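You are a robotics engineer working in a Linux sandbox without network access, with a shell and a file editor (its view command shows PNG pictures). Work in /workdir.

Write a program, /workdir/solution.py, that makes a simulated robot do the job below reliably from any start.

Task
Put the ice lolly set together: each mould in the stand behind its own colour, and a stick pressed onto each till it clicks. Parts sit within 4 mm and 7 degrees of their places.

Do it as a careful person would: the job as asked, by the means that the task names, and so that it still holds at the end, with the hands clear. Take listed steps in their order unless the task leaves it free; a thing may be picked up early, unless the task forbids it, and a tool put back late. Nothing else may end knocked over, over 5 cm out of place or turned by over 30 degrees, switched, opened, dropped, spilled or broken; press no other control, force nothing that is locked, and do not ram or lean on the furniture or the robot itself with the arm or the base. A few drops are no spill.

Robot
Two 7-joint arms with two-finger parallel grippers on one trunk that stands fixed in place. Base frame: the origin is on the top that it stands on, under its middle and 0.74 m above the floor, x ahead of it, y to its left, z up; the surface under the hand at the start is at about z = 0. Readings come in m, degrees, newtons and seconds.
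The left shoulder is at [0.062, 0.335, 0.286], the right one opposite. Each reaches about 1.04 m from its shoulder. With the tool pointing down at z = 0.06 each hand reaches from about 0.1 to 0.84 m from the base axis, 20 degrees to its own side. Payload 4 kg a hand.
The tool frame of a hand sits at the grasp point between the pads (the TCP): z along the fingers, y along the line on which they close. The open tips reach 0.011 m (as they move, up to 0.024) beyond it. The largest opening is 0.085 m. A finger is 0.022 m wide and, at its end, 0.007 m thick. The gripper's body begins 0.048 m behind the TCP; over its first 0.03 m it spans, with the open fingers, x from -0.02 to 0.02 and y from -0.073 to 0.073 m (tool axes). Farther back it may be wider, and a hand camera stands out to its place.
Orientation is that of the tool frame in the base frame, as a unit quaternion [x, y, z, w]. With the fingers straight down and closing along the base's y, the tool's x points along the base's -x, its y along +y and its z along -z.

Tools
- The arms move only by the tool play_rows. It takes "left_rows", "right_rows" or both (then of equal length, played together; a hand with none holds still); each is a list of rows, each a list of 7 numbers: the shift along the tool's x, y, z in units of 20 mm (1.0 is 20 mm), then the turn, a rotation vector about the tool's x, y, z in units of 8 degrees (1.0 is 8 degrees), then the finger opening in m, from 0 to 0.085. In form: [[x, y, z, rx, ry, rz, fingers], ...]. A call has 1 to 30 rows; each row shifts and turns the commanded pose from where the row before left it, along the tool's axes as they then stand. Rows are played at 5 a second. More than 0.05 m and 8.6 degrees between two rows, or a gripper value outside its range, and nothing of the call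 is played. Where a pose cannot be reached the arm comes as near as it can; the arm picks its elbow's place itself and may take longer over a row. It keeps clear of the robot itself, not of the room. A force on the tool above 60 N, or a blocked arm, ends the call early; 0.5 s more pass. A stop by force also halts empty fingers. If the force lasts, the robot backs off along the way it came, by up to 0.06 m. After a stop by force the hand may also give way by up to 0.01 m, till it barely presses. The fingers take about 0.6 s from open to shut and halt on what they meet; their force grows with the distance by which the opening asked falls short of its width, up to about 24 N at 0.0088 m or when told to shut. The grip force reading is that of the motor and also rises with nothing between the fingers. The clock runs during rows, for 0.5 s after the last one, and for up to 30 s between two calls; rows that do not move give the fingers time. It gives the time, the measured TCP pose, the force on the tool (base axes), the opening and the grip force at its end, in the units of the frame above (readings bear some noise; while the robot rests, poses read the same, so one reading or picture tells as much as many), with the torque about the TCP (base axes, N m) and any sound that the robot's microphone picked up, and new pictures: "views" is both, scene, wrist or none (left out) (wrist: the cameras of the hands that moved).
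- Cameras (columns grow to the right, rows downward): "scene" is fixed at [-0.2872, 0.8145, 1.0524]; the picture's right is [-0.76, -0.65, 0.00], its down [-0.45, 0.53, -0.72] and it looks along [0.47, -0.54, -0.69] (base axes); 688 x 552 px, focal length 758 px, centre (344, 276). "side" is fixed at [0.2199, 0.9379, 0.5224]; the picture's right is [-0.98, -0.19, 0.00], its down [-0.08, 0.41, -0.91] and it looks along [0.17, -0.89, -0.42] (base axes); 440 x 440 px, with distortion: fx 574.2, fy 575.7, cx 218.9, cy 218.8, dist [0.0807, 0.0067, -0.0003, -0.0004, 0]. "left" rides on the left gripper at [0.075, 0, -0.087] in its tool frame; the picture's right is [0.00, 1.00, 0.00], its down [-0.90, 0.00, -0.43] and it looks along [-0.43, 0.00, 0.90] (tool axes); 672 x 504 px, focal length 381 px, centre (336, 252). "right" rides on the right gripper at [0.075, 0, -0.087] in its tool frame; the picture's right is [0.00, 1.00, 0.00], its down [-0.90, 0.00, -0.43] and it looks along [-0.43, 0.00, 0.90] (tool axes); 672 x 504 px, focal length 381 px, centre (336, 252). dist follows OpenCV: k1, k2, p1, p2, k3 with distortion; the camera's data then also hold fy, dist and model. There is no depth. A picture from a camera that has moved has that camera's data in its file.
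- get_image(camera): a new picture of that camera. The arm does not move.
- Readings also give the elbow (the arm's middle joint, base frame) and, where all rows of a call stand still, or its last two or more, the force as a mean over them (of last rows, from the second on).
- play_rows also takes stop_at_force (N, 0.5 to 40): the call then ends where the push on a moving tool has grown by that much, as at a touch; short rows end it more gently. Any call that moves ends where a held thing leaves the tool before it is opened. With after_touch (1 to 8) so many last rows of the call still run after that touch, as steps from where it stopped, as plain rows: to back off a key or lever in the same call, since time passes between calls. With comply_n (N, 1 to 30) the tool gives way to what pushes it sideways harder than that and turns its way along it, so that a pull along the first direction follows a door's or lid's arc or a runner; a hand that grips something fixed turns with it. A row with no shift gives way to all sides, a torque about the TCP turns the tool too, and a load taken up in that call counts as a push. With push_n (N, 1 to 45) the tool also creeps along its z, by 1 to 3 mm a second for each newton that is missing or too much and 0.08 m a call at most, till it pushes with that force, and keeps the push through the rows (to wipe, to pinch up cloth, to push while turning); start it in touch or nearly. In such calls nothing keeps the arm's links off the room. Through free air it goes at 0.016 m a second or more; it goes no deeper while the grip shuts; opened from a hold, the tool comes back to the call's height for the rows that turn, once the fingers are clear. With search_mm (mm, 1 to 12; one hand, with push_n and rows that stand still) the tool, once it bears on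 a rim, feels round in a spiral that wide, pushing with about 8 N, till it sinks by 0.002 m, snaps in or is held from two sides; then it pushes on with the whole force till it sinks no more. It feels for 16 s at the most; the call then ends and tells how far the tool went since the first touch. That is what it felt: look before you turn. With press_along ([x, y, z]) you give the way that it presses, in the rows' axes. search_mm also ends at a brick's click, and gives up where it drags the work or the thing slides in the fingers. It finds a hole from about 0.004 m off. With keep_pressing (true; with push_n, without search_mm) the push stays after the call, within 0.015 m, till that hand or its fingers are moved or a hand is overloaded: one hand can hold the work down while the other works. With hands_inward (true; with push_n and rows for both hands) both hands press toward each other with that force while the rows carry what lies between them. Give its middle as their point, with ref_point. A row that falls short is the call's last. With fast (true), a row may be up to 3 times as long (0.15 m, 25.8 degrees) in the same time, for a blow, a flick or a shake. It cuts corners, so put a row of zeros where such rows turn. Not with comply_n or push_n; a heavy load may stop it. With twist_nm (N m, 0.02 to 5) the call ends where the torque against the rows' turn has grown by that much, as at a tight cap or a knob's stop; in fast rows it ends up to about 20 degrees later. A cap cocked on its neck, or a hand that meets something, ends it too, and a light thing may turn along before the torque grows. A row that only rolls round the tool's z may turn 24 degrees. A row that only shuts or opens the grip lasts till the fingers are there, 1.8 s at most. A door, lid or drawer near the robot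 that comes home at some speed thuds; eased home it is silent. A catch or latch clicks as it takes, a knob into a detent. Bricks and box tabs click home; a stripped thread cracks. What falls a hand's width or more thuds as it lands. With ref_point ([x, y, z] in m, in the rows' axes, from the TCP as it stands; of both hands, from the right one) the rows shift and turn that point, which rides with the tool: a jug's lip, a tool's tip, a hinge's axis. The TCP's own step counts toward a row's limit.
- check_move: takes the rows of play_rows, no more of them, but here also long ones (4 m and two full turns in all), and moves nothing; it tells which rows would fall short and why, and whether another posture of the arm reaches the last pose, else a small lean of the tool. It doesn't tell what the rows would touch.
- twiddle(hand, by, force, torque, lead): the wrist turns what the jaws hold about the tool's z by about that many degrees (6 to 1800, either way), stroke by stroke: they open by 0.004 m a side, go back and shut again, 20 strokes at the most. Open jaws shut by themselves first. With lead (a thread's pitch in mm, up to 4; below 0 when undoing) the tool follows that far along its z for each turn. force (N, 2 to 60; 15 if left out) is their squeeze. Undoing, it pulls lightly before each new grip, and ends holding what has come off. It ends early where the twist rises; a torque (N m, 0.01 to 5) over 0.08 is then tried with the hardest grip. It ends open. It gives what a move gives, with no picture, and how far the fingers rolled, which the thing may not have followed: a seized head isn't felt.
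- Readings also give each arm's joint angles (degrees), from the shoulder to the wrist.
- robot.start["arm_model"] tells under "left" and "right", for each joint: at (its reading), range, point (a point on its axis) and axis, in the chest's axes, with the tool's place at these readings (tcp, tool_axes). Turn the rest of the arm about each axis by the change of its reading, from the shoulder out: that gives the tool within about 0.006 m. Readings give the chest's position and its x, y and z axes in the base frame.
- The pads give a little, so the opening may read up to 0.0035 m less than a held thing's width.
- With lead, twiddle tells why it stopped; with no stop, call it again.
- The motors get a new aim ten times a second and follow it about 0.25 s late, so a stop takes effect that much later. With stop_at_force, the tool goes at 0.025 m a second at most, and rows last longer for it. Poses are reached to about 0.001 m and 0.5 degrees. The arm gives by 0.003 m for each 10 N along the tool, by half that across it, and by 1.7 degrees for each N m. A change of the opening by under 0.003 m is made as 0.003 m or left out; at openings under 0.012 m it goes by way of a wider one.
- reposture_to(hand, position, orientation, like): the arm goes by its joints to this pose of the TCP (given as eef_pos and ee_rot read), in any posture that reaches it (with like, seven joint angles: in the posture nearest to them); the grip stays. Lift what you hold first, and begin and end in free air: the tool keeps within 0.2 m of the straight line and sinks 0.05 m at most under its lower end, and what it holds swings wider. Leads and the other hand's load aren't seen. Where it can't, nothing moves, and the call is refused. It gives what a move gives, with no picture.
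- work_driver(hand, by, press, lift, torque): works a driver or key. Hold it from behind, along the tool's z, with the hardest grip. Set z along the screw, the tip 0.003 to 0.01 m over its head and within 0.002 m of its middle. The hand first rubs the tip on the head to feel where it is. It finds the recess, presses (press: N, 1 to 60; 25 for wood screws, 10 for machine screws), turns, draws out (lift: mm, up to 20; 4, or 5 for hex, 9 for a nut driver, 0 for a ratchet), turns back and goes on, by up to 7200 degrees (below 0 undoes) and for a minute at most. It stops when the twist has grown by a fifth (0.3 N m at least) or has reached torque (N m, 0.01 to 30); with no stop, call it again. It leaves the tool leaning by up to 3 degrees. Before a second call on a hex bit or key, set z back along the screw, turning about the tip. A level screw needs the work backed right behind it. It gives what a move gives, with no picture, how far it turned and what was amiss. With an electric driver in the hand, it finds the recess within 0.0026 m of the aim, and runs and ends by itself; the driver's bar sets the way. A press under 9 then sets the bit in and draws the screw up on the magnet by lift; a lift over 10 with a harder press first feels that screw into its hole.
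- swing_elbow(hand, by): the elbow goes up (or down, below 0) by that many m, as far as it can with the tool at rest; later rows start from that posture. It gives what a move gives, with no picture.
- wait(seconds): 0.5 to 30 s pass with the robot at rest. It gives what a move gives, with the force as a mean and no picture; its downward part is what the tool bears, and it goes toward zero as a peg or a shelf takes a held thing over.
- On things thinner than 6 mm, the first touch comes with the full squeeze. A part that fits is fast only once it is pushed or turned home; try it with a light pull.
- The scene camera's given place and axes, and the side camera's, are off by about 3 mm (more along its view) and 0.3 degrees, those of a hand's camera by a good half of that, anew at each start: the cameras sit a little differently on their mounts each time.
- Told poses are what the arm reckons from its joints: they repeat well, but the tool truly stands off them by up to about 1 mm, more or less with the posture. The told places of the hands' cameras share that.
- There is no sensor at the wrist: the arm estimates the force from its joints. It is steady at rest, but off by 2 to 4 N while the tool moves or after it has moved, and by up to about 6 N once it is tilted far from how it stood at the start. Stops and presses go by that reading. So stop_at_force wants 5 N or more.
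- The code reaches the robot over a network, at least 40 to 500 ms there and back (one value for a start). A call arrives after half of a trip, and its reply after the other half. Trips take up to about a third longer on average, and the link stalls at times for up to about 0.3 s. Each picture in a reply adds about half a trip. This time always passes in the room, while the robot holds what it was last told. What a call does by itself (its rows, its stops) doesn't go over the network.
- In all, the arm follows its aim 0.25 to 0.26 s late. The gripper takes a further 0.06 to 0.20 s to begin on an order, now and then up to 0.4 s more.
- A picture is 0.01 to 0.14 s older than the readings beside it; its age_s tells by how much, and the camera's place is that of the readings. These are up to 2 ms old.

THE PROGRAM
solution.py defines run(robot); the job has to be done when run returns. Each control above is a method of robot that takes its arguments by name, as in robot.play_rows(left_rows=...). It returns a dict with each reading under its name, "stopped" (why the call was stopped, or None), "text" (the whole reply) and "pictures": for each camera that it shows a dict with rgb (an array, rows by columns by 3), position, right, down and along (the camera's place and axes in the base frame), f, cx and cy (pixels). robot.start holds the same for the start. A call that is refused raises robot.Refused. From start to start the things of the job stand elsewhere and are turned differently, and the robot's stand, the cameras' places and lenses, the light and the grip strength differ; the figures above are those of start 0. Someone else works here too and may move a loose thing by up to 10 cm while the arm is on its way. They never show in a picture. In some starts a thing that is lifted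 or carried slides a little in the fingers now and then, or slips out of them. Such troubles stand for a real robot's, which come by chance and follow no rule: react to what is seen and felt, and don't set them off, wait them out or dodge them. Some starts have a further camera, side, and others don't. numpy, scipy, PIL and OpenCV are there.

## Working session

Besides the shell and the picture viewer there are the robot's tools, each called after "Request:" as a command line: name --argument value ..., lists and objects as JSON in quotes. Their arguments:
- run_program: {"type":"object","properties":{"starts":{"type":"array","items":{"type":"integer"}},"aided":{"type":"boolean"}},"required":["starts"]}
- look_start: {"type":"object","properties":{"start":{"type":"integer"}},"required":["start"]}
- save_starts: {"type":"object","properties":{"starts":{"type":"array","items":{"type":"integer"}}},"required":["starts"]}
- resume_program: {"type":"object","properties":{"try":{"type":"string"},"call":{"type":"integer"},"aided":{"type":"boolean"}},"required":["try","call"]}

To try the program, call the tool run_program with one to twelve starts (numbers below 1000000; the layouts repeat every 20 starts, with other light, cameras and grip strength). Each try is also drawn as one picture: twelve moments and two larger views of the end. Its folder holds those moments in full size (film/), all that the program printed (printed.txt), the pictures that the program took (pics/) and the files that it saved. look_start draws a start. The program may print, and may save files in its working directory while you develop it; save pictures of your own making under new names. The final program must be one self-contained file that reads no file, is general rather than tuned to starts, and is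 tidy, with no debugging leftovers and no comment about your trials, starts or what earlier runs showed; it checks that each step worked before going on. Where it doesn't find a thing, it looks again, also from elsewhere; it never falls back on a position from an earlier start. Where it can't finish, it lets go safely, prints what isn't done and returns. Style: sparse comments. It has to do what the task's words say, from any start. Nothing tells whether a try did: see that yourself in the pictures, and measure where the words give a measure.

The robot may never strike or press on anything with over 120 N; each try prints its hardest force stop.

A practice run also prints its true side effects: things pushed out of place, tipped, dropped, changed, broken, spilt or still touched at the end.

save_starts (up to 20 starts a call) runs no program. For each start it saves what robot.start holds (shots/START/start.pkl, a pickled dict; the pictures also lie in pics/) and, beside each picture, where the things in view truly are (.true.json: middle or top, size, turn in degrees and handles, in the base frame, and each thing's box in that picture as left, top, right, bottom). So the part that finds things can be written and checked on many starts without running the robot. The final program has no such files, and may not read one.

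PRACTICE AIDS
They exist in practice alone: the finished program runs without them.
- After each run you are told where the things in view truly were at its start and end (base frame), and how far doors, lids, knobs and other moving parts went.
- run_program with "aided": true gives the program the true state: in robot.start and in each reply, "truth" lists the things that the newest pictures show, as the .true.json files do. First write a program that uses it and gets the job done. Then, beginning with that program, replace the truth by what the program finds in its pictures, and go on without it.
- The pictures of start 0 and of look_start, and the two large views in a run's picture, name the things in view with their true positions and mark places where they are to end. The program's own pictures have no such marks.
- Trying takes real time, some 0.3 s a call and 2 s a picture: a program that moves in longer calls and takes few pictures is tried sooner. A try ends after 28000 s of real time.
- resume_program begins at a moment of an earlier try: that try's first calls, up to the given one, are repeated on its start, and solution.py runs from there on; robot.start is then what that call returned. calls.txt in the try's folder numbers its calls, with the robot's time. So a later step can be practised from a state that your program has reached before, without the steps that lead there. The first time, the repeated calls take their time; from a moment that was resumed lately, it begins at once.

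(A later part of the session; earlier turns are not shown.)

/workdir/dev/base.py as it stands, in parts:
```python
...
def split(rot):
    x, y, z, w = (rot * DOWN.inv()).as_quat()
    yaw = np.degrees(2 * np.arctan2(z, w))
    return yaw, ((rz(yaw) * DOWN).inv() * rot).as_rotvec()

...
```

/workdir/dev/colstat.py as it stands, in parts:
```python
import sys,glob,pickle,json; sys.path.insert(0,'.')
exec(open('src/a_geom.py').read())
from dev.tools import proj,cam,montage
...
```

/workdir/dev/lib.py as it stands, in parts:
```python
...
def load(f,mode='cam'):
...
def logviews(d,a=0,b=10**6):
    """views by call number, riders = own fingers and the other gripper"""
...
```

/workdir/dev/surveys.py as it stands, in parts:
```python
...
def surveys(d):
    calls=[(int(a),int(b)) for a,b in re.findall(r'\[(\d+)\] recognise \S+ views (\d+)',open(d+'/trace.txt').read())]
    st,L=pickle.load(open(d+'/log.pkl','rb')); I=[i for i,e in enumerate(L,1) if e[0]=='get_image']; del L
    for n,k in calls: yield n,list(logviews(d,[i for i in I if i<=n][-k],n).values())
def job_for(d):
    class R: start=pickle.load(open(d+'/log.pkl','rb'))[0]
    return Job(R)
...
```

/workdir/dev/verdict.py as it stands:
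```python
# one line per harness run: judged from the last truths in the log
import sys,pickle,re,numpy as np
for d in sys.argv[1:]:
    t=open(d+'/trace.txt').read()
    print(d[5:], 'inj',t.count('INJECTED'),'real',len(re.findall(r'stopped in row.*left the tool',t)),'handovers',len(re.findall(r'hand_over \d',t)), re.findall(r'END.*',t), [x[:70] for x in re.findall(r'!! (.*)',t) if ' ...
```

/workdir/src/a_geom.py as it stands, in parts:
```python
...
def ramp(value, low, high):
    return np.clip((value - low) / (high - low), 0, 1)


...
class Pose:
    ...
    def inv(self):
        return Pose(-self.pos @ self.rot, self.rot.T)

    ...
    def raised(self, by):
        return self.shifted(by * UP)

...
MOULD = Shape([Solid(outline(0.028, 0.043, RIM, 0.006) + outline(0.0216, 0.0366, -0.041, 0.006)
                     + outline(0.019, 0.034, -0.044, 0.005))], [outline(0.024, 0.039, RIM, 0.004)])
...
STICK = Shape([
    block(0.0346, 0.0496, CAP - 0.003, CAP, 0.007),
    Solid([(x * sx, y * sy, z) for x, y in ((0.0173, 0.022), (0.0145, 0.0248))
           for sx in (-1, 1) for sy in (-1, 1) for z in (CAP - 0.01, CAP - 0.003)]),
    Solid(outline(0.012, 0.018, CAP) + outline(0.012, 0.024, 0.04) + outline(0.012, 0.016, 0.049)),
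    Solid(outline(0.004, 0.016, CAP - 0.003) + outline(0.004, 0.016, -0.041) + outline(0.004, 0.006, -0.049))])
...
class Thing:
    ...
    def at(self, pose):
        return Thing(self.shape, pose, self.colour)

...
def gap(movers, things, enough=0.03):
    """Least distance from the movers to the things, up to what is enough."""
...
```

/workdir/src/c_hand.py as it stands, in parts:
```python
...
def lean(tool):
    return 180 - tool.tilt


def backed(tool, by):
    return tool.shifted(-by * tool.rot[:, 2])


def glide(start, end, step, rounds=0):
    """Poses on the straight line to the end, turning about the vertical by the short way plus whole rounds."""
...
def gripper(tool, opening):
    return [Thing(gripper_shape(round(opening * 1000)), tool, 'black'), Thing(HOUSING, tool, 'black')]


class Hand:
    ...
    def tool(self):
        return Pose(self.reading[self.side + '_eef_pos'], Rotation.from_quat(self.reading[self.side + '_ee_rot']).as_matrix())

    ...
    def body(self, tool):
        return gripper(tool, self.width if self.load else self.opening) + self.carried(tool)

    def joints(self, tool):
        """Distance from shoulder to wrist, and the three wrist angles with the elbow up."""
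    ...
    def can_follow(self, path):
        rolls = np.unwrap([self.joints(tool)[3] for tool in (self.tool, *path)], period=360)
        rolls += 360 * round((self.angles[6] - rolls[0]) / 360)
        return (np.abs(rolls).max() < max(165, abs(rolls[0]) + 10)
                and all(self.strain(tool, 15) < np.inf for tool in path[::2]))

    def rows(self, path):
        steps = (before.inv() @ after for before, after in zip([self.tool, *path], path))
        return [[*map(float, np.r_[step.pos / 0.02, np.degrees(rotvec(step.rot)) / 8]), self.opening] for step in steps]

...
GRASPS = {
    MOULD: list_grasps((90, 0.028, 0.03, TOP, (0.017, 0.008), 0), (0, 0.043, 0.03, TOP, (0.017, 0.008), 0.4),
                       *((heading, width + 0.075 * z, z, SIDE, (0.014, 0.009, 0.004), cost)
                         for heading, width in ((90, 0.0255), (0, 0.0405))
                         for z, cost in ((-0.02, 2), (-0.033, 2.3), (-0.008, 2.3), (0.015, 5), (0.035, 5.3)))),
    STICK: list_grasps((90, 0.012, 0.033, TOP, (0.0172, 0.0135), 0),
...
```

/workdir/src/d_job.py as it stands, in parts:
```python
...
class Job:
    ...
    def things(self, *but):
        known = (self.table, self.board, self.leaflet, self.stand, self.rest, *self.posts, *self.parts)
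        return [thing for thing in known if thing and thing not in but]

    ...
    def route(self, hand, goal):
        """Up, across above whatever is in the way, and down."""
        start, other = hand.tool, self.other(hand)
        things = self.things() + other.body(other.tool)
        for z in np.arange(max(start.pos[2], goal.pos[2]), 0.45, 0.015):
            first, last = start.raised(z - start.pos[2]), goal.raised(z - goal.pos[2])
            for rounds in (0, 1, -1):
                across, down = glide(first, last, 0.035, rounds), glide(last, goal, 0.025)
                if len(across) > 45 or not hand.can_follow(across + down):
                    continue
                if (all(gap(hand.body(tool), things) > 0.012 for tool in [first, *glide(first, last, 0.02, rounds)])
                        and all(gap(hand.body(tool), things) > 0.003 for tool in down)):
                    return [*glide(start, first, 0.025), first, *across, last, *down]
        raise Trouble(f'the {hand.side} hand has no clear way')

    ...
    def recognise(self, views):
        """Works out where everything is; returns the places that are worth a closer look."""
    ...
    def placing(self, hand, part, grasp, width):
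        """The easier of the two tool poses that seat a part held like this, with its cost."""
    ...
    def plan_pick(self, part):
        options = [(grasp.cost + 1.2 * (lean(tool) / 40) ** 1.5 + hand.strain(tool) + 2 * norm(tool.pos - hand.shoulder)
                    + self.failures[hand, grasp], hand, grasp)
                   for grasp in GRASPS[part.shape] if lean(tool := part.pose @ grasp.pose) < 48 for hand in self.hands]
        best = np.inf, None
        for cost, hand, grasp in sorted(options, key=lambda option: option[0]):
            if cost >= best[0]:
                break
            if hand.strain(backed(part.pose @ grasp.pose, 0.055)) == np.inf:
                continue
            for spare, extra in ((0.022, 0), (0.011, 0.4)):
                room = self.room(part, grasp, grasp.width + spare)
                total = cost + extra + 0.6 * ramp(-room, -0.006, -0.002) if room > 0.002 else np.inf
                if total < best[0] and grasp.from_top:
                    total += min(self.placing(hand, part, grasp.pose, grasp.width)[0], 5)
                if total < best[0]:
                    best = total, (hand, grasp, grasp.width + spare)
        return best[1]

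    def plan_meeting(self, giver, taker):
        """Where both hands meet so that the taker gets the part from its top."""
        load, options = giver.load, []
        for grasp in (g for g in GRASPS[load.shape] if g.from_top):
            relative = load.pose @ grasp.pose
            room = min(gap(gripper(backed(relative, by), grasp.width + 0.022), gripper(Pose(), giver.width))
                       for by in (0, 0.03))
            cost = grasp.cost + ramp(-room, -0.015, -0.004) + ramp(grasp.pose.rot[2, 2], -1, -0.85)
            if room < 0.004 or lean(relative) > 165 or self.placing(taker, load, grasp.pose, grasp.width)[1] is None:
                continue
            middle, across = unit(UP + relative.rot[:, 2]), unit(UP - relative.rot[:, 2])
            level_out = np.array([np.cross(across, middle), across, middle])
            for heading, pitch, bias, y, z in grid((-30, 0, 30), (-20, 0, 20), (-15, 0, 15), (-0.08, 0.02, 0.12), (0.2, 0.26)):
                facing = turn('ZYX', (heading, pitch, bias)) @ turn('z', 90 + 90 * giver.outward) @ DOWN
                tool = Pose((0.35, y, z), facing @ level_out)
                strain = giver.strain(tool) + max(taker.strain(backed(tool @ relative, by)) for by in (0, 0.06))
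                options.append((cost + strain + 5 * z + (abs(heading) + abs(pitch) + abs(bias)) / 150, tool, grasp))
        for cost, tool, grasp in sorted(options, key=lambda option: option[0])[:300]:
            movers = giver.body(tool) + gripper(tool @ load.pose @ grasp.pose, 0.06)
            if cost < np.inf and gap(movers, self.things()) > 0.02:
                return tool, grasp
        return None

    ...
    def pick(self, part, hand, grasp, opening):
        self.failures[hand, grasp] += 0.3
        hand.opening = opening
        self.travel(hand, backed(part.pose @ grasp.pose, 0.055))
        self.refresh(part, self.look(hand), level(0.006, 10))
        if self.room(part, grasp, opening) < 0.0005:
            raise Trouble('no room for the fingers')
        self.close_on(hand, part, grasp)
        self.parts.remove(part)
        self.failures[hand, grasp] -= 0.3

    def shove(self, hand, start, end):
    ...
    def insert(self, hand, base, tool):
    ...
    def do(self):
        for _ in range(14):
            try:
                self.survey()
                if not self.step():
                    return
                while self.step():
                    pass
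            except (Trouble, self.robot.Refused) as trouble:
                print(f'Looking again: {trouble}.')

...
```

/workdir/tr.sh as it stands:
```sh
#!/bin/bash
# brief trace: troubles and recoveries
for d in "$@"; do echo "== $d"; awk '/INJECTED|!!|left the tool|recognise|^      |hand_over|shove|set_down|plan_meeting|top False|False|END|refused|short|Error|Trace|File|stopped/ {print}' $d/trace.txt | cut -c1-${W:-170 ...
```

Request:
run_program --starts '[109,110,111,112,113,114,115,116]' --aided true

```text
start 109: the program ran to its end; ended at 926 s after 334 calls; force stops 0; side effects: none; picture: runs/014_start109/film.png
truly, at the start (base frame, m): lolly stand middle [0.328, 0.022, 0.031], turned 75.0 degrees; red lolly mould middle [0.395, 0.31, 0.052], turned -90.0 degrees; yellow lolly mould middle [0.268, 0.218, 0.052], turned -40.0 degrees; green lolly mould middle [0.283, 0.31, 0.052], turned 147.0 degrees; purple lolly mould middle [0.4, 0.21, 0.052], turned -90.0 degrees; lolly stick middle [0.27, -0.26, 0.063], turned 0.0 degrees; lolly stick middle [0.317, -0.26, 0.063], turned 0.0 degrees; lolly stick middle [0.363, -0.26, 0.063], turned 0.0 degrees; lolly stick middle [0.41, -0.26, 0.063], turned 0.0 degrees; lolly set leaflet middle [0.595, 0.217, 0.133], turned -88.0 degrees; stick rest middle [0.34, -0.26, 0.039], turned -90.0 degrees; teal prep board middle [0.34, 0.0, 0.004], turned -90.0 degrees
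truly, at the end (base frame, m): lolly stand middle [0.328, 0.023, 0.031], turned 75.0 degrees; red lolly mould middle [0.307, -0.054, 0.057], turned -105.0 degrees; yellow lolly mould middle [0.321, -0.003, 0.057], turned -105.0 degrees; green lolly mould middle [0.335, 0.05, 0.057], turned 75.0 degrees; purple lolly mould middle [0.348, 0.102, 0.057], turned -105.0 degrees; lolly stick middle [0.335, 0.05, 0.092], turned -105.0 degrees; lolly stick middle [0.307, -0.054, 0.092], turned -105.0 degrees; lolly stick middle [0.321, -0.003, 0.092], turned 75.0 degrees; lolly stick middle [0.348, 0.102, 0.093], turned -105.0 degrees; stick rest middle [0.339, -0.26, 0.039], turned -90.0 degrees; lolly set leaflet middle [0.595, 0.217, 0.133], turned -88.0 degrees
Looking again: a part slipped out of the fingers.
Looking again: a part slipped out of the fingers.
Looking again: a part slipped out of the fingers.
Looking again: a part slipped out of the fingers.
Looking again: a part slipped out of the fingers.
Looking again: a part slipped out of the fingers.
Looking again: a part slipped out of the fingers.
The set is put together.

start 110: the program ran to its end; ended at 536 s after 217 calls; force stops 0; side effects: none; picture: runs/014_start110/film.png
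truly, at the start (base frame, m): lolly stand middle [0.33, 0.082, 0.031], turned -26.0 degrees; red lolly mould middle [0.401, 0.317, 0.052], turned -128.0 degrees; yellow lolly mould middle [0.294, 0.211, 0.052], turned 115.0 degrees; green lolly mould middle [0.28, 0.3, 0.052], turned -90.0 degrees; purple lolly mould middle [0.4, 0.21, 0.052], turned -90.0 degrees; lolly stick middle [0.27, -0.26, 0.063], turned 0.0 degrees; lolly stick middle [0.317, -0.26, 0.063], turned 0.0 degrees; lolly stick middle [0.363, -0.26, 0.063], turned 0.0 degrees; lolly stick middle [0.41, -0.26, 0.063], turned 0.0 degrees; lolly set leaflet middle [0.588, 0.2, 0.133], turned -90.0 degrees; stick rest middle [0.34, -0.26, 0.039], turned -90.0 degrees; teal prep board middle [0.34, 0.0, 0.004], turned -90.0 degrees
truly, at the end (base frame, m): lolly stand middle [0.33, 0.082, 0.031], turned -26.0 degrees; red lolly mould middle [0.258, 0.118, 0.057], turned 154.0 degrees; yellow lolly mould middle [0.306, 0.094, 0.057], turned -26.0 degrees; green lolly mould middle [0.355, 0.07, 0.057], turned -26.0 degrees; purple lolly mould middle [0.403, 0.047, 0.057], turned 154.0 degrees; lolly stick middle [0.355, 0.07, 0.092], turned -26.0 degrees; lolly stick middle [0.258, 0.118, 0.092], turned -26.0 degrees; lolly stick middle [0.306, 0.094, 0.092], turned -26.0 degrees; lolly stick middle [0.403, 0.047, 0.092], turned -25.0 degrees; stick rest middle [0.34, -0.26, 0.039], turned -90.0 degrees; lolly set leaflet middle [0.588, 0.2, 0.133], turned -90.0 degrees
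Looking again: a part slipped out of the fingers.
Looking again: a part slipped out of the fingers.
The set is put together.

start 111: the program ran to its end; ended at 478 s after 193 calls; force stops 0; side effects: none; picture: runs/014_start111/film.png
truly, at the start (base frame, m): lolly stand middle [0.29, 0.1, 0.031], turned -90.0 degrees; red lolly mould middle [0.345, 0.41, 0.052], turned -90.0 degrees; yellow lolly mould middle [0.249, 0.32, 0.052], turned -161.0 degrees; green lolly mould middle [0.23, 0.4, 0.052], turned -90.0 degrees; purple lolly mould middle [0.35, 0.31, 0.052], turned -90.0 degrees; lolly stick middle [0.22, -0.16, 0.063], turned 0.0 degrees; lolly stick middle [0.267, -0.16, 0.063], turned 0.0 degrees; lolly stick middle [0.313, -0.16, 0.063], turned 0.0 degrees; lolly stick middle [0.36, -0.16, 0.063], turned 0.0 degrees; lolly set leaflet middle [0.555, 0.23, 0.133], turned -90.0 degrees; stick rest middle [0.29, -0.16, 0.039], turned -90.0 degrees; teal prep board middle [0.29, 0.1, 0.004], turned -90.0 degrees
truly, at the end (base frame, m): lolly stand middle [0.289, 0.1, 0.031], turned -90.0 degrees; red lolly mould middle [0.289, 0.182, 0.057], turned -90.0 degrees; yellow lolly mould middle [0.289, 0.127, 0.057], turned -90.0 degrees; green lolly mould middle [0.289, 0.074, 0.057], turned -90.0 degrees; purple lolly mould middle [0.289, 0.02, 0.057], turned -90.0 degrees; lolly stick middle [0.289, 0.074, 0.092], turned -90.0 degrees; lolly stick middle [0.289, 0.182, 0.092], turned -90.0 degrees; lolly stick middle [0.289, 0.127, 0.092], turned 91.0 degrees; lolly stick middle [0.289, 0.02, 0.092], turned -90.0 degrees; lolly set leaflet middle [0.555, 0.23, 0.133], turned -90.0 degrees; stick rest middle [0.29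, -0.16, 0.039], turned -90.0 degrees
Looking again: a part slipped out of the fingers.
The set is put together.

start 112: the program ran to its end; ended at 872 s after 313 calls; force stops 0; side effects: none; picture: runs/014_start112/film.png
truly, at the start (base frame, m): lolly stand middle [0.337, 0.12, 0.031], turned -161.0 degrees; red lolly mould middle [0.382, 0.353, 0.052], turned -47.0 degrees; yellow lolly mould middle [0.285, 0.25, 0.052], turned -90.0 degrees; green lolly mould middle [0.271, 0.343, 0.052], turned -18.0 degrees; purple lolly mould middle [0.384, 0.275, 0.052], turned -29.0 degrees; lolly stick middle [0.27, -0.21, 0.063], turned 0.0 degrees; lolly stick middle [0.317, -0.21, 0.063], turned 0.0 degrees; lolly stick middle [0.363, -0.21, 0.063], turned 0.0 degrees; lolly stick middle [0.41, -0.21, 0.063], turned 0.0 degrees; lolly set leaflet middle [0.588, 0.25, 0.133], turned -90.0 degrees; stick rest middle [0.34, -0.21, 0.039], turned -90.0 degrees; teal prep board middle [0.34, 0.05, 0.004], turned -90.0 degrees
truly, at the end (base frame, m): lolly stand middle [0.337, 0.121, 0.031], turned -161.0 degrees; red lolly mould middle [0.414, 0.147, 0.057], turned -161.0 degrees; yellow lolly mould middle [0.362, 0.13, 0.057], turned -161.0 degrees; green lolly mould middle [0.311, 0.112, 0.057], turned 19.0 degrees; purple lolly mould middle [0.26, 0.096, 0.057], turned -161.0 degrees; lolly stick middle [0.311, 0.112, 0.092], turned -161.0 degrees; lolly stick middle [0.414, 0.147, 0.092], turned 18.0 degrees; lolly stick middle [0.362, 0.13, 0.092], turned 19.0 degrees; lolly stick middle [0.26, 0.096, 0.092], turned 19.0 degrees; stick rest middle [0.339, -0.21, 0.039], turned -90.0 degrees; lolly set leaflet middle [0.588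, 0.25, 0.133], turned -90.0 degrees
Looking again: a part slipped out of the fingers.
Looking again: a part slipped out of the fingers.
Looking again: a part slipped out of the fingers.
Looking again: a part slipped out of the fingers.
Looking again: a part slipped out of the fingers.
Looking again: the right hand has no clear way.
The set is put together.

start 113: the program ran to its end; ended at 904 s after 301 calls; force stops 0; side effects: none; picture: runs/014_start113/film.png
truly, at the start (base frame, m): lolly stand middle [0.316, 0.031, 0.031], turned -91.0 degrees; red lolly mould middle [0.374, 0.341, 0.052], turned -91.0 degrees; yellow lolly mould middle [0.244, 0.254, 0.052], turned -60.0 degrees; green lolly mould middle [0.244, 0.319, 0.052], turned 51.0 degrees; purple lolly mould middle [0.378, 0.24, 0.052], turned -91.0 degrees; lolly stick middle [0.244, -0.228, 0.063], turned -1.0 degrees; lolly stick middle [0.291, -0.229, 0.063], turned -1.0 degrees; lolly stick middle [0.337, -0.229, 0.063], turned -1.0 degrees; lolly stick middle [0.384, -0.23, 0.063], turned -1.0 degrees; stick rest middle [0.314, -0.229, 0.039], turned -91.0 degrees; lolly set leaflet middle [0.587, 0.319, 0.133], turned -91.0 degrees; teal prep board middle [0.316, 0.031, 0.004], turned -91.0 degrees
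truly, at the end (base frame, m): lolly stand middle [0.316, 0.031, 0.031], turned -91.0 degrees; red lolly mould middle [0.318, 0.113, 0.057], turned -91.0 degrees; yellow lolly mould middle [0.317, 0.059, 0.057], turned -91.0 degrees; green lolly mould middle [0.315, 0.005, 0.057], turned 89.0 degrees; purple lolly mould middle [0.315, -0.05, 0.057], turned 89.0 degrees; lolly stick middle [0.122, -0.229, 0.027], turned -108.0 degrees; lolly stick middle [0.318, 0.113, 0.092], turned -92.0 degrees; lolly stick middle [0.317, 0.059, 0.092], turned -91.0 degrees; lolly stick middle [0.384, -0.23, 0.063], turned 0.0 degrees; lolly set leaflet middle [0.587, 0.319, 0.133], turned -91.0 degrees; stick rest middle [0.314, -0.229, 0.039], turned -90.0 degrees
Looking again: a part slipped out of the fingers.
Looking again: a part slipped out of the fingers.
Looking again: a part slipped out of the fingers.
Looking again: the left hand has no clear way.
Looking again: the left hand has no clear way.
Looking again: the left hand has no clear way.
Looking again: the left hand has no clear way.
Looking again: the left hand has no clear way.
Looking again: the left hand has no clear way.
Looking again: the left hand has no clear way.
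Looking again: the left hand has no clear way.
Looking again: the left hand has no clear way.
Looking again: the left hand has no clear way.
Looking again: the left hand has no clear way.
Not done: no stick is pressed onto the green mould; no stick is pressed onto the purple mould.

start 114: the program ran to its end; ended at 302 s after 146 calls; force stops 0; side effects: none; picture: runs/014_start114/film.png
truly, at the start (base frame, m): lolly stand middle [0.345, 0.018, 0.031], turned 62.0 degrees; red lolly mould middle [0.384, 0.296, 0.052], turned -90.0 degrees; yellow lolly mould middle [0.275, 0.185, 0.052], turned -90.0 degrees; green lolly mould middle [0.269, 0.285, 0.052], turned -90.0 degrees; purple lolly mould middle [0.377, 0.181, 0.052], turned 90.0 degrees; lolly stick middle [0.264, -0.275, 0.063], turned 0.0 degrees; lolly stick middle [0.31, -0.274, 0.063], turned 0.0 degrees; lolly stick middle [0.357, -0.274, 0.063], turned 0.0 degrees; lolly stick middle [0.404, -0.274, 0.063], turned 0.0 degrees; stick rest middle [0.334, -0.274, 0.039], turned -90.0 degrees; lolly set leaflet middle [0.598, 0.188, 0.133], turned -88.0 degrees; teal prep board middle [0.332, -0.014, 0.004], turned -90.0 degrees
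truly, at the end (base frame, m): lolly stand middle [0.344, 0.019, 0.031], turned 62.0 degrees; red lolly mould middle [0.306, -0.052, 0.057], turned -118.0 degrees; yellow lolly mould middle [0.332, -0.005, 0.057], turned -118.0 degrees; green lolly mould middle [0.358, 0.043, 0.057], turned -118.0 degrees; purple lolly mould middle [0.383, 0.091, 0.057], turned 62.0 degrees; lolly stick middle [0.383, 0.091, 0.092], turned 62.0 degrees; lolly stick middle [0.332, -0.005, 0.092], turned -118.0 degrees; lolly stick middle [0.306, -0.052, 0.092], turned -118.0 degrees; lolly stick middle [0.358, 0.043, 0.092], turned -118.0 degrees; stick rest middle [0.334, -0.274, 0.039], turned -89.0 degrees
The set is put together.

start 115: the program ran to its end; ended at 1150 s after 427 calls; force stops 0; side effects: none; picture: runs/014_start115/film.png
truly, at the start (base frame, m): lolly stand middle [0.273, 0.055, 0.031], turned -154.0 degrees; red lolly mould middle [0.345, 0.36, 0.052], turned -90.0 degrees; yellow lolly mould middle [0.235, 0.25, 0.052], turned -90.0 degrees; green lolly mould middle [0.242, 0.361, 0.052], turned 26.0 degrees; purple lolly mould middle [0.35, 0.26, 0.052], turned -90.0 degrees; lolly stick middle [0.22, -0.21, 0.063], turned 0.0 degrees; lolly stick middle [0.267, -0.21, 0.063], turned 0.0 degrees; lolly stick middle [0.313, -0.21, 0.063], turned 0.0 degrees; lolly stick middle [0.36, -0.21, 0.063], turned 0.0 degrees; lolly set leaflet middle [0.545, 0.266, 0.133], turned -92.0 degrees; stick rest middle [0.29, -0.21, 0.039], turned -90.0 degrees; teal prep board middle [0.29, 0.05, 0.004], turned -90.0 degrees
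truly, at the end (base frame, m): lolly stand middle [0.273, 0.055, 0.031], turned -154.0 degrees; red lolly mould middle [0.346, 0.092, 0.057], turned -154.0 degrees; yellow lolly mould middle [0.297, 0.068, 0.057], turned -154.0 degrees; green lolly mould middle [0.248, 0.044, 0.057], turned -154.0 degrees; purple lolly mould middle [0.199, 0.02, 0.057], turned -154.0 degrees; lolly stick middle [0.219, -0.21, 0.063], turned 0.0 degrees; lolly stick middle [0.38, 0.298, 0.036], turned 7.0 degrees; lolly stick middle [0.313, -0.21, 0.063], turned 0.0 degrees; lolly stick middle [0.359, -0.21, 0.063], turned 0.0 degrees; lolly set leaflet middle [0.545, 0.266, 0.133], turned -92.0 degrees; stick rest middle [0.289, -0.21, 0.039], turned -90.0 degrees
Looking again: a part slipped out of the fingers.
Looking again: a part slipped out of the fingers.
Looking again: a part slipped out of the fingers.
Looking again: the part had to be put down.
Looking again: the part had to be put down.
Looking again: the part had to be put down.
Looking again: the part had to be put down.
Looking again: the part had to be put down.
Looking again: the part had to be put down.
Looking again: the part had to be put down.
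Looking again: the part had to be put down.
Looking again: the part had to be put down.
Looking again: the part had to be put down.
Looking again: the part had to be put down.
Not done: no stick is pressed onto the red mould; no stick is pressed onto the yellow mould; no stick is pressed onto the green mould; no stick is pressed onto the purple mould.

start 116: the program ran to its end; ended at 682 s after 254 calls; force stops 0; side effects: none; picture: runs/014_start116/film.png
truly, at the start (base frame, m): lolly stand middle [0.289, 0.033, 0.031], turned -17.0 degrees; red lolly mould middle [0.361, 0.344, 0.052], turned 158.0 degrees; yellow lolly mould middle [0.235, 0.25, 0.052], turned -90.0 degrees; green lolly mould middle [0.231, 0.36, 0.052], turned 0.0 degrees; purple lolly mould middle [0.35, 0.26, 0.052], turned -90.0 degrees; lolly stick middle [0.22, -0.21, 0.063], turned 0.0 degrees; lolly stick middle [0.267, -0.21, 0.063], turned 0.0 degrees; lolly stick middle [0.313, -0.21, 0.063], turned 0.0 degrees; lolly stick middle [0.36, -0.21, 0.063], turned 0.0 degrees; lolly set leaflet middle [0.546, 0.278, 0.133], turned -89.0 degrees; stick rest middle [0.29, -0.21, 0.039], turned -90.0 degrees; teal prep board middle [0.29, 0.05, 0.004], turned -90.0 degrees
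truly, at the end (base frame, m): lolly stand middle [0.289, 0.033, 0.031], turned -16.0 degrees; red lolly mould middle [0.212, 0.055, 0.057], turned -16.0 degrees; yellow lolly mould middle [0.264, 0.04, 0.057], turned 163.0 degrees; green lolly mould middle [0.315, 0.025, 0.057], turned -16.0 degrees; purple lolly mould middle [0.368, 0.01, 0.057], turned 164.0 degrees; lolly stick middle [0.315, 0.025, 0.092], turned -16.0 degrees; lolly stick middle [0.212, 0.055, 0.092], turned 163.0 degrees; lolly stick middle [0.264, 0.04, 0.092], turned -17.0 degrees; lolly stick middle [0.368, 0.01, 0.092], turned -17.0 degrees; lolly set leaflet middle [0.546, 0.278, 0.133], turned -89.0 degrees; stick rest middle [0.29, -0.21, 0.039], turned -90.0 degrees
Looking again: a part slipped out of the fingers.
Looking again: a part slipped out of the fingers.
Looking again: a part slipped out of the fingers.
Looking again: a part slipped out of the fingers.
The set is put together.
```

```bash
cd /workdir; python dev/verdict.py runs/014* | cut -c1-260; for d in runs/014_start113 runs/014_start115 runs/014_start112; do ./tr.sh $d | grep -v "'snap'" | sed -E 's/(order [a-zA-Z]+) \[.*/\1/' | grep -B7 -A6 -m1 "no clear way\|set_down" | cut -c1-150; echo; done
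```

```text
014_start109 inj 4 real 3 handovers 3 ['END [] 925.6 cpu 93'] [] []
014_start110 inj 2 real 0 handovers 2 ['END [] 535.6 cpu 52'] [] []
014_start111 inj 1 real 0 handovers 1 ['END [] 478.4 cpu 40'] [] []
014_start112 inj 4 real 1 handovers 1 ['END [] 871.8 cpu 99'] ["[232] route Trouble('the right hand has no clear way')"] []
014_start113 inj 2 real 1 handovers 1 ["END ['no stick is pressed onto the green mould', 'no stick is pressed onto the purple mould'] 903.5 cpu 168"] ["[168] route Trouble('the left hand has no clear way')", "[181] route Trouble('the left hand has no clear way
014_start114 inj 0 real 0 handovers 0 ['END [] 302.0 cpu 16'] [] []
014_start115 inj 3 real 0 handovers 1 ["END ['no stick is pressed onto the red mould', 'no stick is pressed onto the yellow mould', 'no stick is pressed onto the green mould', 'no stick is pressed onto the purple mould'] 1149.6 cpu 156"] [] []
014_start116 inj 4 real 0 handovers 2 ['END [] 681.9 cpu 72'] [] []
   [155] play_rows the held thing left the tool {}
  !! [155] go Trouble('a part slipped out of the fingers')
  [164] recognise 5.5s views 4 spots 1 order rygp
      white (0.1204,-0.2290,0.0273) yaw 69 tilt 101 err [-1.6 -0.   0.3] tilt 101 parts 8
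  [166] recognise 4.9s views 5 spots 1 order rygp
      white (0.1218,-0.2290,0.0276) yaw 71 tilt 100 err [-0.2 -0.   0.6] tilt 101 parts 8
432s [166] pick white left w 0.035 cost 2.0 top False lean 25 open 0.057
  !! [168] route Trouble('the left hand has no clear way')
  [177] recognise 4.1s views 4 spots 1 order rygp
      white (0.1199,-0.2290,0.0263) yaw 69 tilt 101 err [-2.1 -0.  -0.7] tilt 101 parts 8
  [179] recognise 5.0s views 5 spots 1 order rygp
      white (0.1217,-0.2293,0.0266) yaw 71 tilt 100 err [-0.3 -0.3 -0.4] tilt 101 parts 8
478s [179] pick white left w 0.035 cost 2.0 top False lean 25 open 0.057
  !! [181] route Trouble('the left hand has no clear way')

  !! [136] go Trouble('a part slipped out of the fingers')
  [145] recognise 4.1s views 4 spots 1 order rygp
      white (0.2954,-0.0507,0.0378) yaw -175 tilt 113 err [0.4 0.3 1.8] tilt 113 parts 8
  [151] recognise 6.3s views 7 spots 1 order rygp
      white (0.2949,-0.0512,0.0367) yaw -176 tilt 113 err [-0.1 -0.2  0.7] tilt 113 parts 8
377s [151] pick white left w 0.035 cost 2.0 top False lean 7 open 0.057
  [159] plan_meeting 0.0s None
409s [159] set_down left
  [172] recognise 3.6s views 4 spots 1 order rygp
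      white (0.3784,0.2966,0.0344) yaw -175 tilt 112 err [-0.6 -0.4 -1.6] tilt 113 parts 8
  [178] recognise 5.8s views 7 spots 1 order rygp
      white (0.3795,0.2968,0.0373) yaw -176 tilt 113 err [ 0.5 -0.2  1.3] tilt 113 parts 8
458s [178] pick white left w 0.035 cost 2.0 top False lean 7 open 0.057
  [184] plan_meeting 0.0s None

   [212] play_rows the held thing left the tool {}
  !! [212] go Trouble('a part slipped out of the fingers')
  [224] recognise 5.3s views 4 spots 1 order rygp
      white (0.2594,0.2345,0.0322) yaw -116 tilt 108 err [ 1.4 -0.5  4.2] tilt 107 parts 8
  [231] recognise 8.1s views 7 spots 1 order rygp
      white (0.2579,0.2342,0.0291) yaw 63 tilt 108 err [-0.1 -0.8  1.1] tilt 107 parts 8
647s [231] pick white right w 0.050 cost 2.0 top False lean 3 open 0.072
  !! [232] route Trouble('the right hand has no clear way')
  [242] recognise 5.3s views 4 spots 1 order rygp
      white (0.2582,0.2345,0.0306) yaw 65 tilt 107 err [ 0.2 -0.5  2.6] tilt 107 parts 8
  [249] recognise 8.5s views 7 spots 1 order rygp
      white (0.2577,0.2344,0.0291) yaw 63 tilt 107 err [-0.3 -0.6  1.1] tilt 107 parts 8
710s [249] pick white right w 0.050 cost 2.0 top False lean 13 open 0.072
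  [257] plan_meeting 1.0s (0.3500,0.1200,0.2000) yaw -44 tilt 132
```

```bash
cd /workdir && cat > /tmp/t15.py <<'EOF'
exec(open('dev/surveys.py').read().split("if __name__")[0])
def state(d,a,b,n):
    j=job_for(d); st,L=pickle.load(open(d+'/log.pkl','rb'))
    j.recognise(list(logviews(d,1,26).values())[:7]); j.parts=[]
    j.recognise(list(logviews(d,a,b).values()))
    for e in L[:n]:
        if isinstance(e[2],dict) and 'clock' in e[2]: j.hands[0].reading.update(e[2])
    return j
def why(j,hand,goal):
    start,other=hand.tool,j.other(hand); things=j.things()+other.body(other.tool)
    print('start',start.pos,hand.joints(start),hand.angles,'goal',goal.pos,np.round(hand.joints(goal),2),'other',other.tool.pos)
    for z in np.arange(max(start.pos[2],goal.pos[2]),0.45,0.045):
        first,last=start.raised(z-start.pos[2]),goal.raised(z-goal.pos[2])
        for rounds in (0,1,-1):
            across,down=glide(first,last,0.035,rounds),glide(last,goal,0.025)
            J=np.array([hand.joints(t) for t in across+down])
            g=lambda P:min((gap(hand.body(t),[x]),i) for t in P for i,x in enumerate(things))
            print(round(z,2),rounds,len(across),hand.can_follow(across+down),J.min(0).round(2),J.max(0).round(2),np.round(g([first]+across),3),np.round(g(down),3))
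if __name__=='__main__':
  for d,a,b,n in (('runs/014_start113',156,166,168),('runs/014_start112',213,231,232)):
    j=state(d,a,b,n); p=j.parts[-1]; hand,grasp,o=j.plan_pick(p); hand.opening=o
    print(hand.side); why(j,hand,backed(p.pose@grasp.pose,0.055))
EOF
python /tmp/t15.py; sed -n '/\[151\] pick/,/set_down/p' runs/014_start115/trace.txt | head -8 | cut -c1-150
```

```text
left
start [0.3381 0.4594 0.3514] (np.float64(0.4839231557130474), np.float64(0.16216254601085392), np.float64(81.5653468530307), np.float64(24.53931711627998)) [-22.3, -0.8, 2.8, 99.1, 0.2, 81.5, 24.9] goal [ 0.1495 -0.2365  0.0817] [  0.64 -20.98  78.63 -44.91] other [ 0.2402 -0.6202  0.3699]
0.35 0 21 False [  0.46 -24.15  78.63 -62.21] [  0.73   0.64 120.91  19.72] [0.025 7.   ] [ 0.019 15.   ]
0.35 1 44 False [   0.42  -24.15   72.85 -177.77] [  0.73  14.82 124.31 167.4 ] [0.025 7.   ] [ 0.019 15.   ]
0.35 -1 49 False [   0.44  -24.15   62.39 -178.  ] [  0.73  10.83 120.91 173.15] [0.025 7.   ] [ 0.019 15.   ]
0.4 0 21 False [  0.5  -28.54  78.63 -69.5 ] [  0.75   0.63 132.73  19.79] [0.025 7.   ] [ 0.019 15.   ]
0.4 1 44 False [   0.46  -28.54   78.63 -177.75] [  0.75  14.7  142.18 167.82] [0.025 7.   ] [ 0.019 15.   ]
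0.4 -1 49 False [   0.48  -28.54   70.68 -177.95] [  0.75  10.57 132.73 173.57] [0.025 7.   ] [ 0.019 15.   ]
0.44 0 21 False [  0.54 -29.89  78.63 -71.43] [  0.77   0.64 136.55  19.86] [0.025 7.   ] [ 0.019 15.   ]
0.44 1 44 False [   0.5   -29.89   78.63 -177.74] [  0.77  14.96 147.63 168.21] [0.025 7.   ] [ 0.019 15.   ]
0.44 -1 49 False [   0.52  -30.57   78.63 -177.9 ] [  0.77  10.54 135.22 173.95] [0.025 7.   ] [ 0.019 15.   ]
right
start [ 0.3403 -0.4594  0.3512] (np.float64(0.48482605989437394), np.float64(-0.2678184989263583), np.float64(81.51474454638418), np.float64(24.671230613916435)) [-56.0, 0.4, -31.1, 98.0, 0.4, 81.4, 25.0] goal [0.2602 0.2393 0.0904] [ 0.63  0.09 66.37 -8.1 ] other [0.24   0.6196 0.3715]
0.35 0 21 False [  0.46  -0.4   66.37 -14.21] [  0.72   0.18 111.9   21.94] [0.03 0.  ] [ 0.029 15.   ]
0.35 1 51 False [   0.46   -0.55   66.37 -174.62] [  0.72   1.97 111.9  178.72] [0.03 0.  ] [ 0.029 15.   ]
0.35 -1 36 False [   0.46   -1.89   66.37 -179.65] [  0.72   0.85 111.9  168.92] [0.03 0.  ] [ 0.029 15.   ]
0.4 0 21 False [  0.5   -0.4   66.37 -14.22] [  0.75   0.18 126.76  21.99] [0.03 0.  ] [ 0.029 15.   ]
0.4 1 51 False [   0.49   -0.54   66.37 -174.68] [  0.75   1.98 127.24 178.68] [0.03 0.  ] [ 0.029 15.   ]
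0.4 -1 36 False [   0.5    -1.9    66.37 -179.69] [  0.75   0.84 126.76 168.91] [0.03 0.  ] [ 0.029 15.   ]
0.44 0 21 False [  0.54  -0.4   66.37 -14.24] [  0.77   0.19 130.8   22.03] [0.03 0.  ] [ 0.029 15.   ]
0.44 1 51 False [   0.53   -0.55   66.37 -174.75] [  0.77   2.05 130.96 178.64] [0.03 0.  ] [ 0.029 15.   ]
0.44 -1 36 False [   0.54   -1.96   66.37 -179.74] [  0.77   0.85 130.95 168.9 ] [0.03 0.  ] [ 0.029 15.   ]
377s [151] pick white left w 0.035 cost 2.0 top False lean 7 open 0.057
  [156] refresh 0.0s white [0.65] err [ 0.4 -0.5  0.7] tilt 113
  [159] pick 0.2s w 0.0347 [ 49  45 -18  98  21  47   8]
  [159] plan_meeting 0.0s None
409s [159] set_down left
```

```bash
cd /workdir && cat > /tmp/t16.py <<'EOF'
exec(open('dev/lib.py').read())
for shape in (STICK,MOULD):
    G=GRASPS[shape]; rows={}
    for g in G:
        if g.from_top: continue
        own=gap(gripper(g.pose,g.width+0.008),[Thing(shape,Pose(),'w')])
        best=max(min(gap(gripper(backed(g.pose.inv()@t.pose,by),t.width+0.022),gripper(Pose(),g.width)) for by in (0,0.03)) for t in G if t.from_top and lean(g.pose.inv()@t.pose)<165)
        key=(round(g.width,4),round(g.cost,1)); rows.setdefault(key,{}).setdefault(round(lean(g.pose)),[]).append((round(best*1e3) if own>=0.0015 else None))
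    for k,v in rows.items(): print(k,{a:sorted(set(map(str,b))) for a,b in v.items()})
EOF
python /tmp/t16.py | tr -d "'"
```

```text
(0.0496, 2.0) {60: [-2], 75: [4, 6], 90: [14], 105: [14], 120: [14], 135: [15]}
(0.0496, 2.3) {60: [-1], 75: [6, 7], 90: [14], 105: [15], 120: [17], 135: [17]}
(0.0346, 2.0) {60: [-1, -3], 75: [1, 3], 90: [7], 105: [5], 120: [4], 135: [3]}
(0.0346, 2.3) {60: [2], 75: [5], 90: [7], 105: [6], 120: [7], 135: [7]}
(0.016, 2.7) {60: [None], 75: [6, 9], 90: [26], 105: [29], 120: [23], 135: [30]}
(0.016, 3.0) {60: [None], 75: [12, 6], 90: [26], 105: [29], 120: [30], 135: [30]}
(0.004, 3.0) {60: [None], 75: [None], 90: [28], 105: [30], 120: [29], 135: [29]}
(0.004, 3.3) {60: [None], 75: [None], 90: [30], 105: [30], 120: [30], 135: [30]}
(0.012, 5.0) {60: [-2, -3], 75: [-2], 90: [-2], 105: [None], 120: [None], 135: [None]}
(0.012, 5.3) {60: [-1, 0], 75: [0], 90: [0], 105: [-1], 120: [None], 135: [None]}
(0.024, 5.5) {60: [-9], 75: [-4], 90: [1], 105: [1], 120: [None], 135: [None]}
(0.024, 5.8) {60: [-8], 75: [-2], 90: [1], 105: [1], 120: [1], 135: [None]}
(0.024, 2.0) {60: [20], 75: [24], 90: [27], 105: [29], 120: [30], 135: [30]}
(0.024, 2.3) {60: [20], 75: [24], 90: [30], 105: [30], 120: [30], 135: [30]}
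(0.024, 2.6) {60: [20], 75: [25], 90: [30], 105: [30], 120: [30], 135: [30]}
(0.023, 2.3) {60: [25, 30], 75: [30], 90: [30], 105: [30], 120: [30], 135: [30]}
(0.023, 2.6) {60: [25, 30], 75: [30], 90: [30], 105: [30], 120: [30], 135: [30]}
(0.023, 2.9) {60: [30], 75: [30], 90: [30], 105: [30], 120: [30], 135: [30]}
(0.0249, 2.3) {60: [9], 75: [15], 90: [18], 105: [21], 120: [28], 135: [29]}
(0.0249, 2.6) {60: [9], 75: [15], 90: [18], 105: [23], 120: [28], 135: [29]}
(0.0249, 2.9) {60: [9], 75: [16], 90: [22], 105: [23], 120: [28], 135: [30]}
(0.0266, 5.0) {60: [0], 75: [1], 90: [2], 105: [5], 120: [8], 135: [14]}
(0.0266, 5.3) {60: [0], 75: [1], 90: [3], 105: [5], 120: [11], 135: [17]}
(0.0266, 5.6) {60: [0], 75: [3], 90: [4, 5], 105: [6], 120: [12], 135: [18]}
(0.0281, 5.3) {60: [-2, -3], 75: [-2], 90: [2], 105: [3], 120: [3], 135: [5]}
(0.0281, 5.6) {60: [-1, -2], 75: [0], 90: [3], 105: [3], 120: [4], 135: [5]}
(0.0281, 5.9) {60: [0, 1], 75: [0, 1], 90: [3], 105: [3], 120: [4], 135: [6]}
(0.039, 2.0) {60: [21], 75: [26], 90: [28], 105: [30], 120: [30], 135: [30]}
(0.039, 2.3) {60: [21], 75: [26], 90: [30], 105: [30], 120: [30], 135: [30]}
(0.039, 2.6) {60: [21], 75: [26], 90: [30], 105: [30], 120: [30], 135: [30]}
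(0.038, 2.3) {60: [23, 29], 75: [30], 90: [30], 105: [30], 120: [30], 135: [30]}
(0.038, 2.6) {60: [24, 30], 75: [30], 90: [30], 105: [30], 120: [30], 135: [30]}
(0.038, 2.9) {60: [29, 30], 75: [30], 90: [30], 105: [30], 120: [30], 135: [30]}
(0.0399, 2.3) {60: [11], 75: [17], 90: [20], 105: [22], 120: [20], 135: [21]}
(0.0399, 2.6) {60: [11], 75: [17], 90: [20], 105: [23], 120: [23], 135: [30]}
(0.0399, 2.9) {60: [11], 75: [17], 90: [22], 105: [24], 120: [28], 135: [30]}
(0.0416, 5.0) {60: [-1, 2], 75: [3], 90: [10], 105: [10], 120: [12], 135: [12]}
(0.0416, 5.3) {60: [2], 75: [3], 90: [10], 105: [10], 120: [12], 135: [14]}
(0.0416, 5.6) {60: [2], 75: [4], 90: [10], 105: [10], 120: [12], 135: [14]}
(0.0431, 5.3) {60: [-2, -4], 75: [-2], 90: [8], 105: [10], 120: [10], 135: [10]}
(0.0431, 5.6) {60: [-1, -2], 75: [-1], 90: [8], 105: [10], 120: [10], 135: [10]}
(0.0431, 5.9) {60: [0], 75: [1], 90: [8], 105: [10], 120: [10], 135: [10]}
```

```bash
cd /workdir && cat > /tmp/e6.py <<'EOF'
import sys; sys.path.insert(0,'.')
from dev.ed import sub, between
G='src/a_geom.py'; V='src/b_vision.py'; J='src/d_job.py'; H='src/c_hand.py'
sub(J,("""        for z in np.arange(max(start.pos[2], goal.pos[2]), 0.45, 0.015):
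            first, last = start.raised(z - start.pos[2]), goal.raised(z - goal.pos[2])
""","""        low, high = sorted((start.pos[2], goal.pos[2]))
        for z in np.r_[high:0.45:0.015, high - 0.04:low:-0.04]:
            first, last = (end.raised(max(z - end.pos[2], 0)) for end in (start, goal))
"""),
("""                    total += min(self.placing(hand, part, grasp.pose, grasp.width)[0], 5)
""","""                    total += min(self.placing(hand, part, grasp.pose, grasp.width)[0], 5)
                elif total < best[0]:
                    total += min([4, *takeovers(part.at(grasp.pose.inv()), grasp.width).values()])
"""),
("""        for grasp in (g for g in GRASPS[load.shape] if g.from_top):
            relative = load.pose @ grasp.pose
            room = min(gap(gripper(backed(relative, by), grasp.width + 0.022), gripper(Pose(), giver.width))
                       for by in (0, 0.03))
            cost = grasp.cost + ramp(-room, -0.015, -0.004) + ramp(grasp.pose.rot[2, 2], -1, -0.85)
            if room < 0.004 or lean(relative) > 165 or self.placing(taker, load, grasp.pose, grasp.width)[1] is None:
                continue
""","""        for grasp, cost in takeovers(load, giver.width).items():
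            if self.placing(taker, load, grasp.pose, grasp.width)[1] is None:
                continue
            relative = load.pose @ grasp.pose
"""),
("""        self.failures[hand, grasp] += 0.3
""","""        self.failures[hand, grasp] += 0.5
"""),
("""        self.failures[hand, grasp] -= 0.3
""","""        self.failures[hand, grasp] -= 0.5 if grasp.from_top else 0.2
"""),
("for _ in range(14):","for _ in range(20):"))
open(H,'a').write('''

def takeovers(load, width):
    """The grasps from the top that are left for a second hand on a held part, with their costs."""
    costs = {}
    for grasp in GRASPS[load.shape]:
        if grasp.from_top and lean(tool := load.pose @ grasp.pose) < 165:
            room = min(gap(gripper(backed(tool, by), grasp.width + 0.022), gripper(Pose(), width)) for by in (0, 0.03))
            if room > 0.004:
                costs[grasp] = grasp.cost + 1.5 * ramp(-room, -0.015, -0.004) + ramp(grasp.pose.rot[2, 2], -1, -0.85)
    return costs
''')
EOF
python /tmp/e6.py && cat > /tmp/t17.py <<'EOF'
exec(open('/tmp/t15.py').read().split("if __name__=='__main__':\n  for d,a,b,n")[0])
for d,a,b,n in (('runs/014_start113',156,166,168),('runs/014_start112',213,231,232),('runs/014_start115',137,151,151)):
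    j=state(d,a,b,n); p=j.parts[-1]; t=time.time(); hand,grasp,o=j.plan_pick(p); hand.opening=o
    print(hand.side,grasp.width,grasp.cost,lean(grasp.pose),lean(p.pose@grasp.pose),time.time()-t, min(takeovers(p.at(grasp.pose.inv()),grasp.width).values()))
    try: r=j.route(hand,backed(p.pose@grasp.pose,0.055)); print([round(x.pos[2],2) for x in r[::3]])
    except Trouble as e: print(e)
EOF
python /tmp/t17.py | sed 's/np.float64//g'; ./mk.sh 0; grep -c INJECTED runs/014_start11[35]/trace.txt
```

```text
left 0.0346 2.3 74.99999999999999 25.23145405531497 0.8591170310974121 2.058496266070139
[(0.35), (0.35), (0.34), (0.34), (0.33), (0.32), (0.32), (0.31), (0.29), (0.21), (0.14)]
right 0.0496 2.0 105.0 2.553683006678824 0.20622897148132324 0.13636363636363627
[(0.35), (0.35), (0.34), (0.34), (0.33), (0.32), (0.32), (0.31), (0.29), (0.21), (0.14)]
runs/014_start113/trace.txt:2
runs/014_start115/trace.txt:3Traceback (most recent call last):
  File "/tmp/t17.py", line 3, in <module>
    j=state(d,a,b,n); p=j.parts[-1]; t=time.time(); hand,grasp,o=j.plan_pick(p); hand.opening=o
                                                    ^^^^^^^^^^^^
TypeError: cannot unpack non-iterable NoneType object
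```

Request:
resume_program --try "014_start113" --call 157 --aided true

```text
start 113: the program ran to its end; ended at 863 s after 157 calls; force stops 0; side effects: none; picture: runs/015_start113/film.png
truly, at the start (base frame, m): lolly stand middle [0.316, 0.031, 0.031], turned -91.0 degrees; red lolly mould middle [0.374, 0.341, 0.052], turned -91.0 degrees; yellow lolly mould middle [0.244, 0.254, 0.052], turned -60.0 degrees; green lolly mould middle [0.244, 0.319, 0.052], turned 51.0 degrees; purple lolly mould middle [0.378, 0.24, 0.052], turned -91.0 degrees; lolly stick middle [0.244, -0.228, 0.063], turned -1.0 degrees; lolly stick middle [0.291, -0.229, 0.063], turned -1.0 degrees; lolly stick middle [0.337, -0.229, 0.063], turned -1.0 degrees; lolly stick middle [0.384, -0.23, 0.063], turned -1.0 degrees; stick rest middle [0.314, -0.229, 0.039], turned -91.0 degrees; lolly set leaflet middle [0.587, 0.319, 0.133], turned -91.0 degrees; teal prep board middle [0.316, 0.031, 0.004], turned -91.0 degrees
truly, at the end (base frame, m): lolly stand middle [0.316, 0.031, 0.031], turned -91.0 degrees; red lolly mould middle [0.318, 0.112, 0.057], turned -90.0 degrees; yellow lolly mould middle [0.317, 0.058, 0.057], turned -91.0 degrees; green lolly mould middle [0.316, 0.005, 0.057], turned 90.0 degrees; purple lolly mould middle [0.316, -0.049, 0.057], turned 89.0 degrees; lolly stick middle [0.316, 0.005, 0.092], turned -91.0 degrees; lolly stick middle [0.318, 0.112, 0.092], turned -92.0 degrees; lolly stick middle [0.317, 0.058, 0.092], turned -91.0 degrees; lolly stick middle [0.316, -0.049, 0.092], turned -90.0 degrees; lolly set leaflet middle [0.587, 0.319, 0.133], turned -91.0 degrees; stick rest middle [0.314, -0.229, 0.039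], turned -90.0 degrees
Looking again: the left hand did not get where it was sent.
Looking again: the left hand did not get where it was sent.
Looking again: the left hand did not get where it was sent.
Looking again: the left hand did not get where it was sent.
The set is put together.
```

Request:
resume_program --try "014_start115" --call 139 --aided true

```text
start 115: the program ran to its end; ended at 648 s after 118 calls; force stops 0; side effects: none; picture: runs/016_start115/film.png
truly, at the start (base frame, m): lolly stand middle [0.273, 0.055, 0.031], turned -154.0 degrees; red lolly mould middle [0.345, 0.36, 0.052], turned -90.0 degrees; yellow lolly mould middle [0.235, 0.25, 0.052], turned -90.0 degrees; green lolly mould middle [0.242, 0.361, 0.052], turned 26.0 degrees; purple lolly mould middle [0.35, 0.26, 0.052], turned -90.0 degrees; lolly stick middle [0.22, -0.21, 0.063], turned 0.0 degrees; lolly stick middle [0.267, -0.21, 0.063], turned 0.0 degrees; lolly stick middle [0.313, -0.21, 0.063], turned 0.0 degrees; lolly stick middle [0.36, -0.21, 0.063], turned 0.0 degrees; lolly set leaflet middle [0.545, 0.266, 0.133], turned -92.0 degrees; stick rest middle [0.29, -0.21, 0.039], turned -90.0 degrees; teal prep board middle [0.29, 0.05, 0.004], turned -90.0 degrees
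truly, at the end (base frame, m): lolly stand middle [0.273, 0.056, 0.031], turned -154.0 degrees; red lolly mould middle [0.346, 0.091, 0.057], turned -154.0 degrees; yellow lolly mould middle [0.297, 0.068, 0.057], turned -154.0 degrees; green lolly mould middle [0.249, 0.044, 0.057], turned -154.0 degrees; purple lolly mould middle [0.2, 0.021, 0.057], turned -154.0 degrees; lolly stick middle [0.249, 0.044, 0.092], turned 25.0 degrees; lolly stick middle [0.346, 0.091, 0.092], turned -154.0 degrees; lolly stick middle [0.297, 0.068, 0.092], turned 26.0 degrees; lolly stick middle [0.2, 0.021, 0.092], turned 26.0 degrees; lolly set leaflet middle [0.545, 0.266, 0.133], turned -92.0 degrees; stick rest middle [0.291, -0.21, 0.039], turned -90.0 degrees
The set is put together.
```

```bash
cd /workdir && grep -n "pick \|!!\|seat_\|hand_over\|short" runs/015_start113/trace.txt | grep -v plan_pick | cut -c1-175 | head -24; n=$(grep -m1 -o '!! \[[0-9]*\] go' runs/015_start113/trace.txt | grep -o '[0-9]*'); grep -A1 -m1 "pick white left" runs/015_start113/trace.txt | cut -c1-100
```

```text
8:462s [20] pick white left w 0.035 cost 2.3 top False lean 26 open 0.057
10:  [27] pick 0.1s w 0.0351 [ 67  61 -10  63 -13  71 -49]
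12:486s [27] hand_over left
15:  [37] hand_over 0.3s [-62   1 -37  98   1  82  25] [-11  25   0 132 -67  66 -24]
22:  [45] seat_stick 0.0s True dz [ 1.6 -0.6  0.6] snap
25:536s [48] pick white left w 0.012 cost 0.0 top True lean 0 open 0.034
27:  [54] pick 0.1s w 0.0119 [ 10  33 -52 114  34  50 -80]
29:  [57] seat_stick 0.0s True dz [-0.1  0.3 -4.4] 
30:  !! [59] go Trouble('the left hand did not get where it was sent')
33:604s [69] pick white left w 0.012 cost 0.0 top True lean 0 open 0.034
35:  [75] pick 0.1s w 0.0119 [ 13  31 -48 114  31  49 -77]
37:  [78] seat_stick 0.0s True dz [ 3.8 -1.6 -4.7] 
38:  !! [80] go Trouble('the left hand did not get where it was sent')
41:671s [90] pick white left w 0.012 cost 0.0 top True lean 0 open 0.034
43:  [96] pick 0.2s w 0.0119 [  7  25 -43 120  26  44 -64]
45:  [99] seat_stick 0.0s True dz [ 1.4 -0.1 -4.5] 
46:  !! [101] go Trouble('the left hand did not get where it was sent')
49:738s [111] pick white left w 0.012 cost 0.0 top True lean 0 open 0.034
51:  [117] pick 0.1s w 0.0119 [ 10  24 -39 120  23  42 -62]
53:  [120] seat_stick 0.0s True dz [ 0.4  0.1 -4.2] 
54:  !! [122] go Trouble('the left hand did not get where it was sent')
57:801s [131] pick white right w 0.012 cost 0.0 top True lean 0 open 0.034
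59:  [136] pick 0.1s w 0.0119 [  8  23 -11 123   8  34  65]
66:  [144] seat_stick 0.0s True dz [2.1 2.3 0.8] snap
462s [20] pick white left w 0.035 cost 2.3 top False lean 26 open 0.057
  [24] refresh 0.0s white [0.42] err [-1.4  0.2  0.2] tilt 101
```

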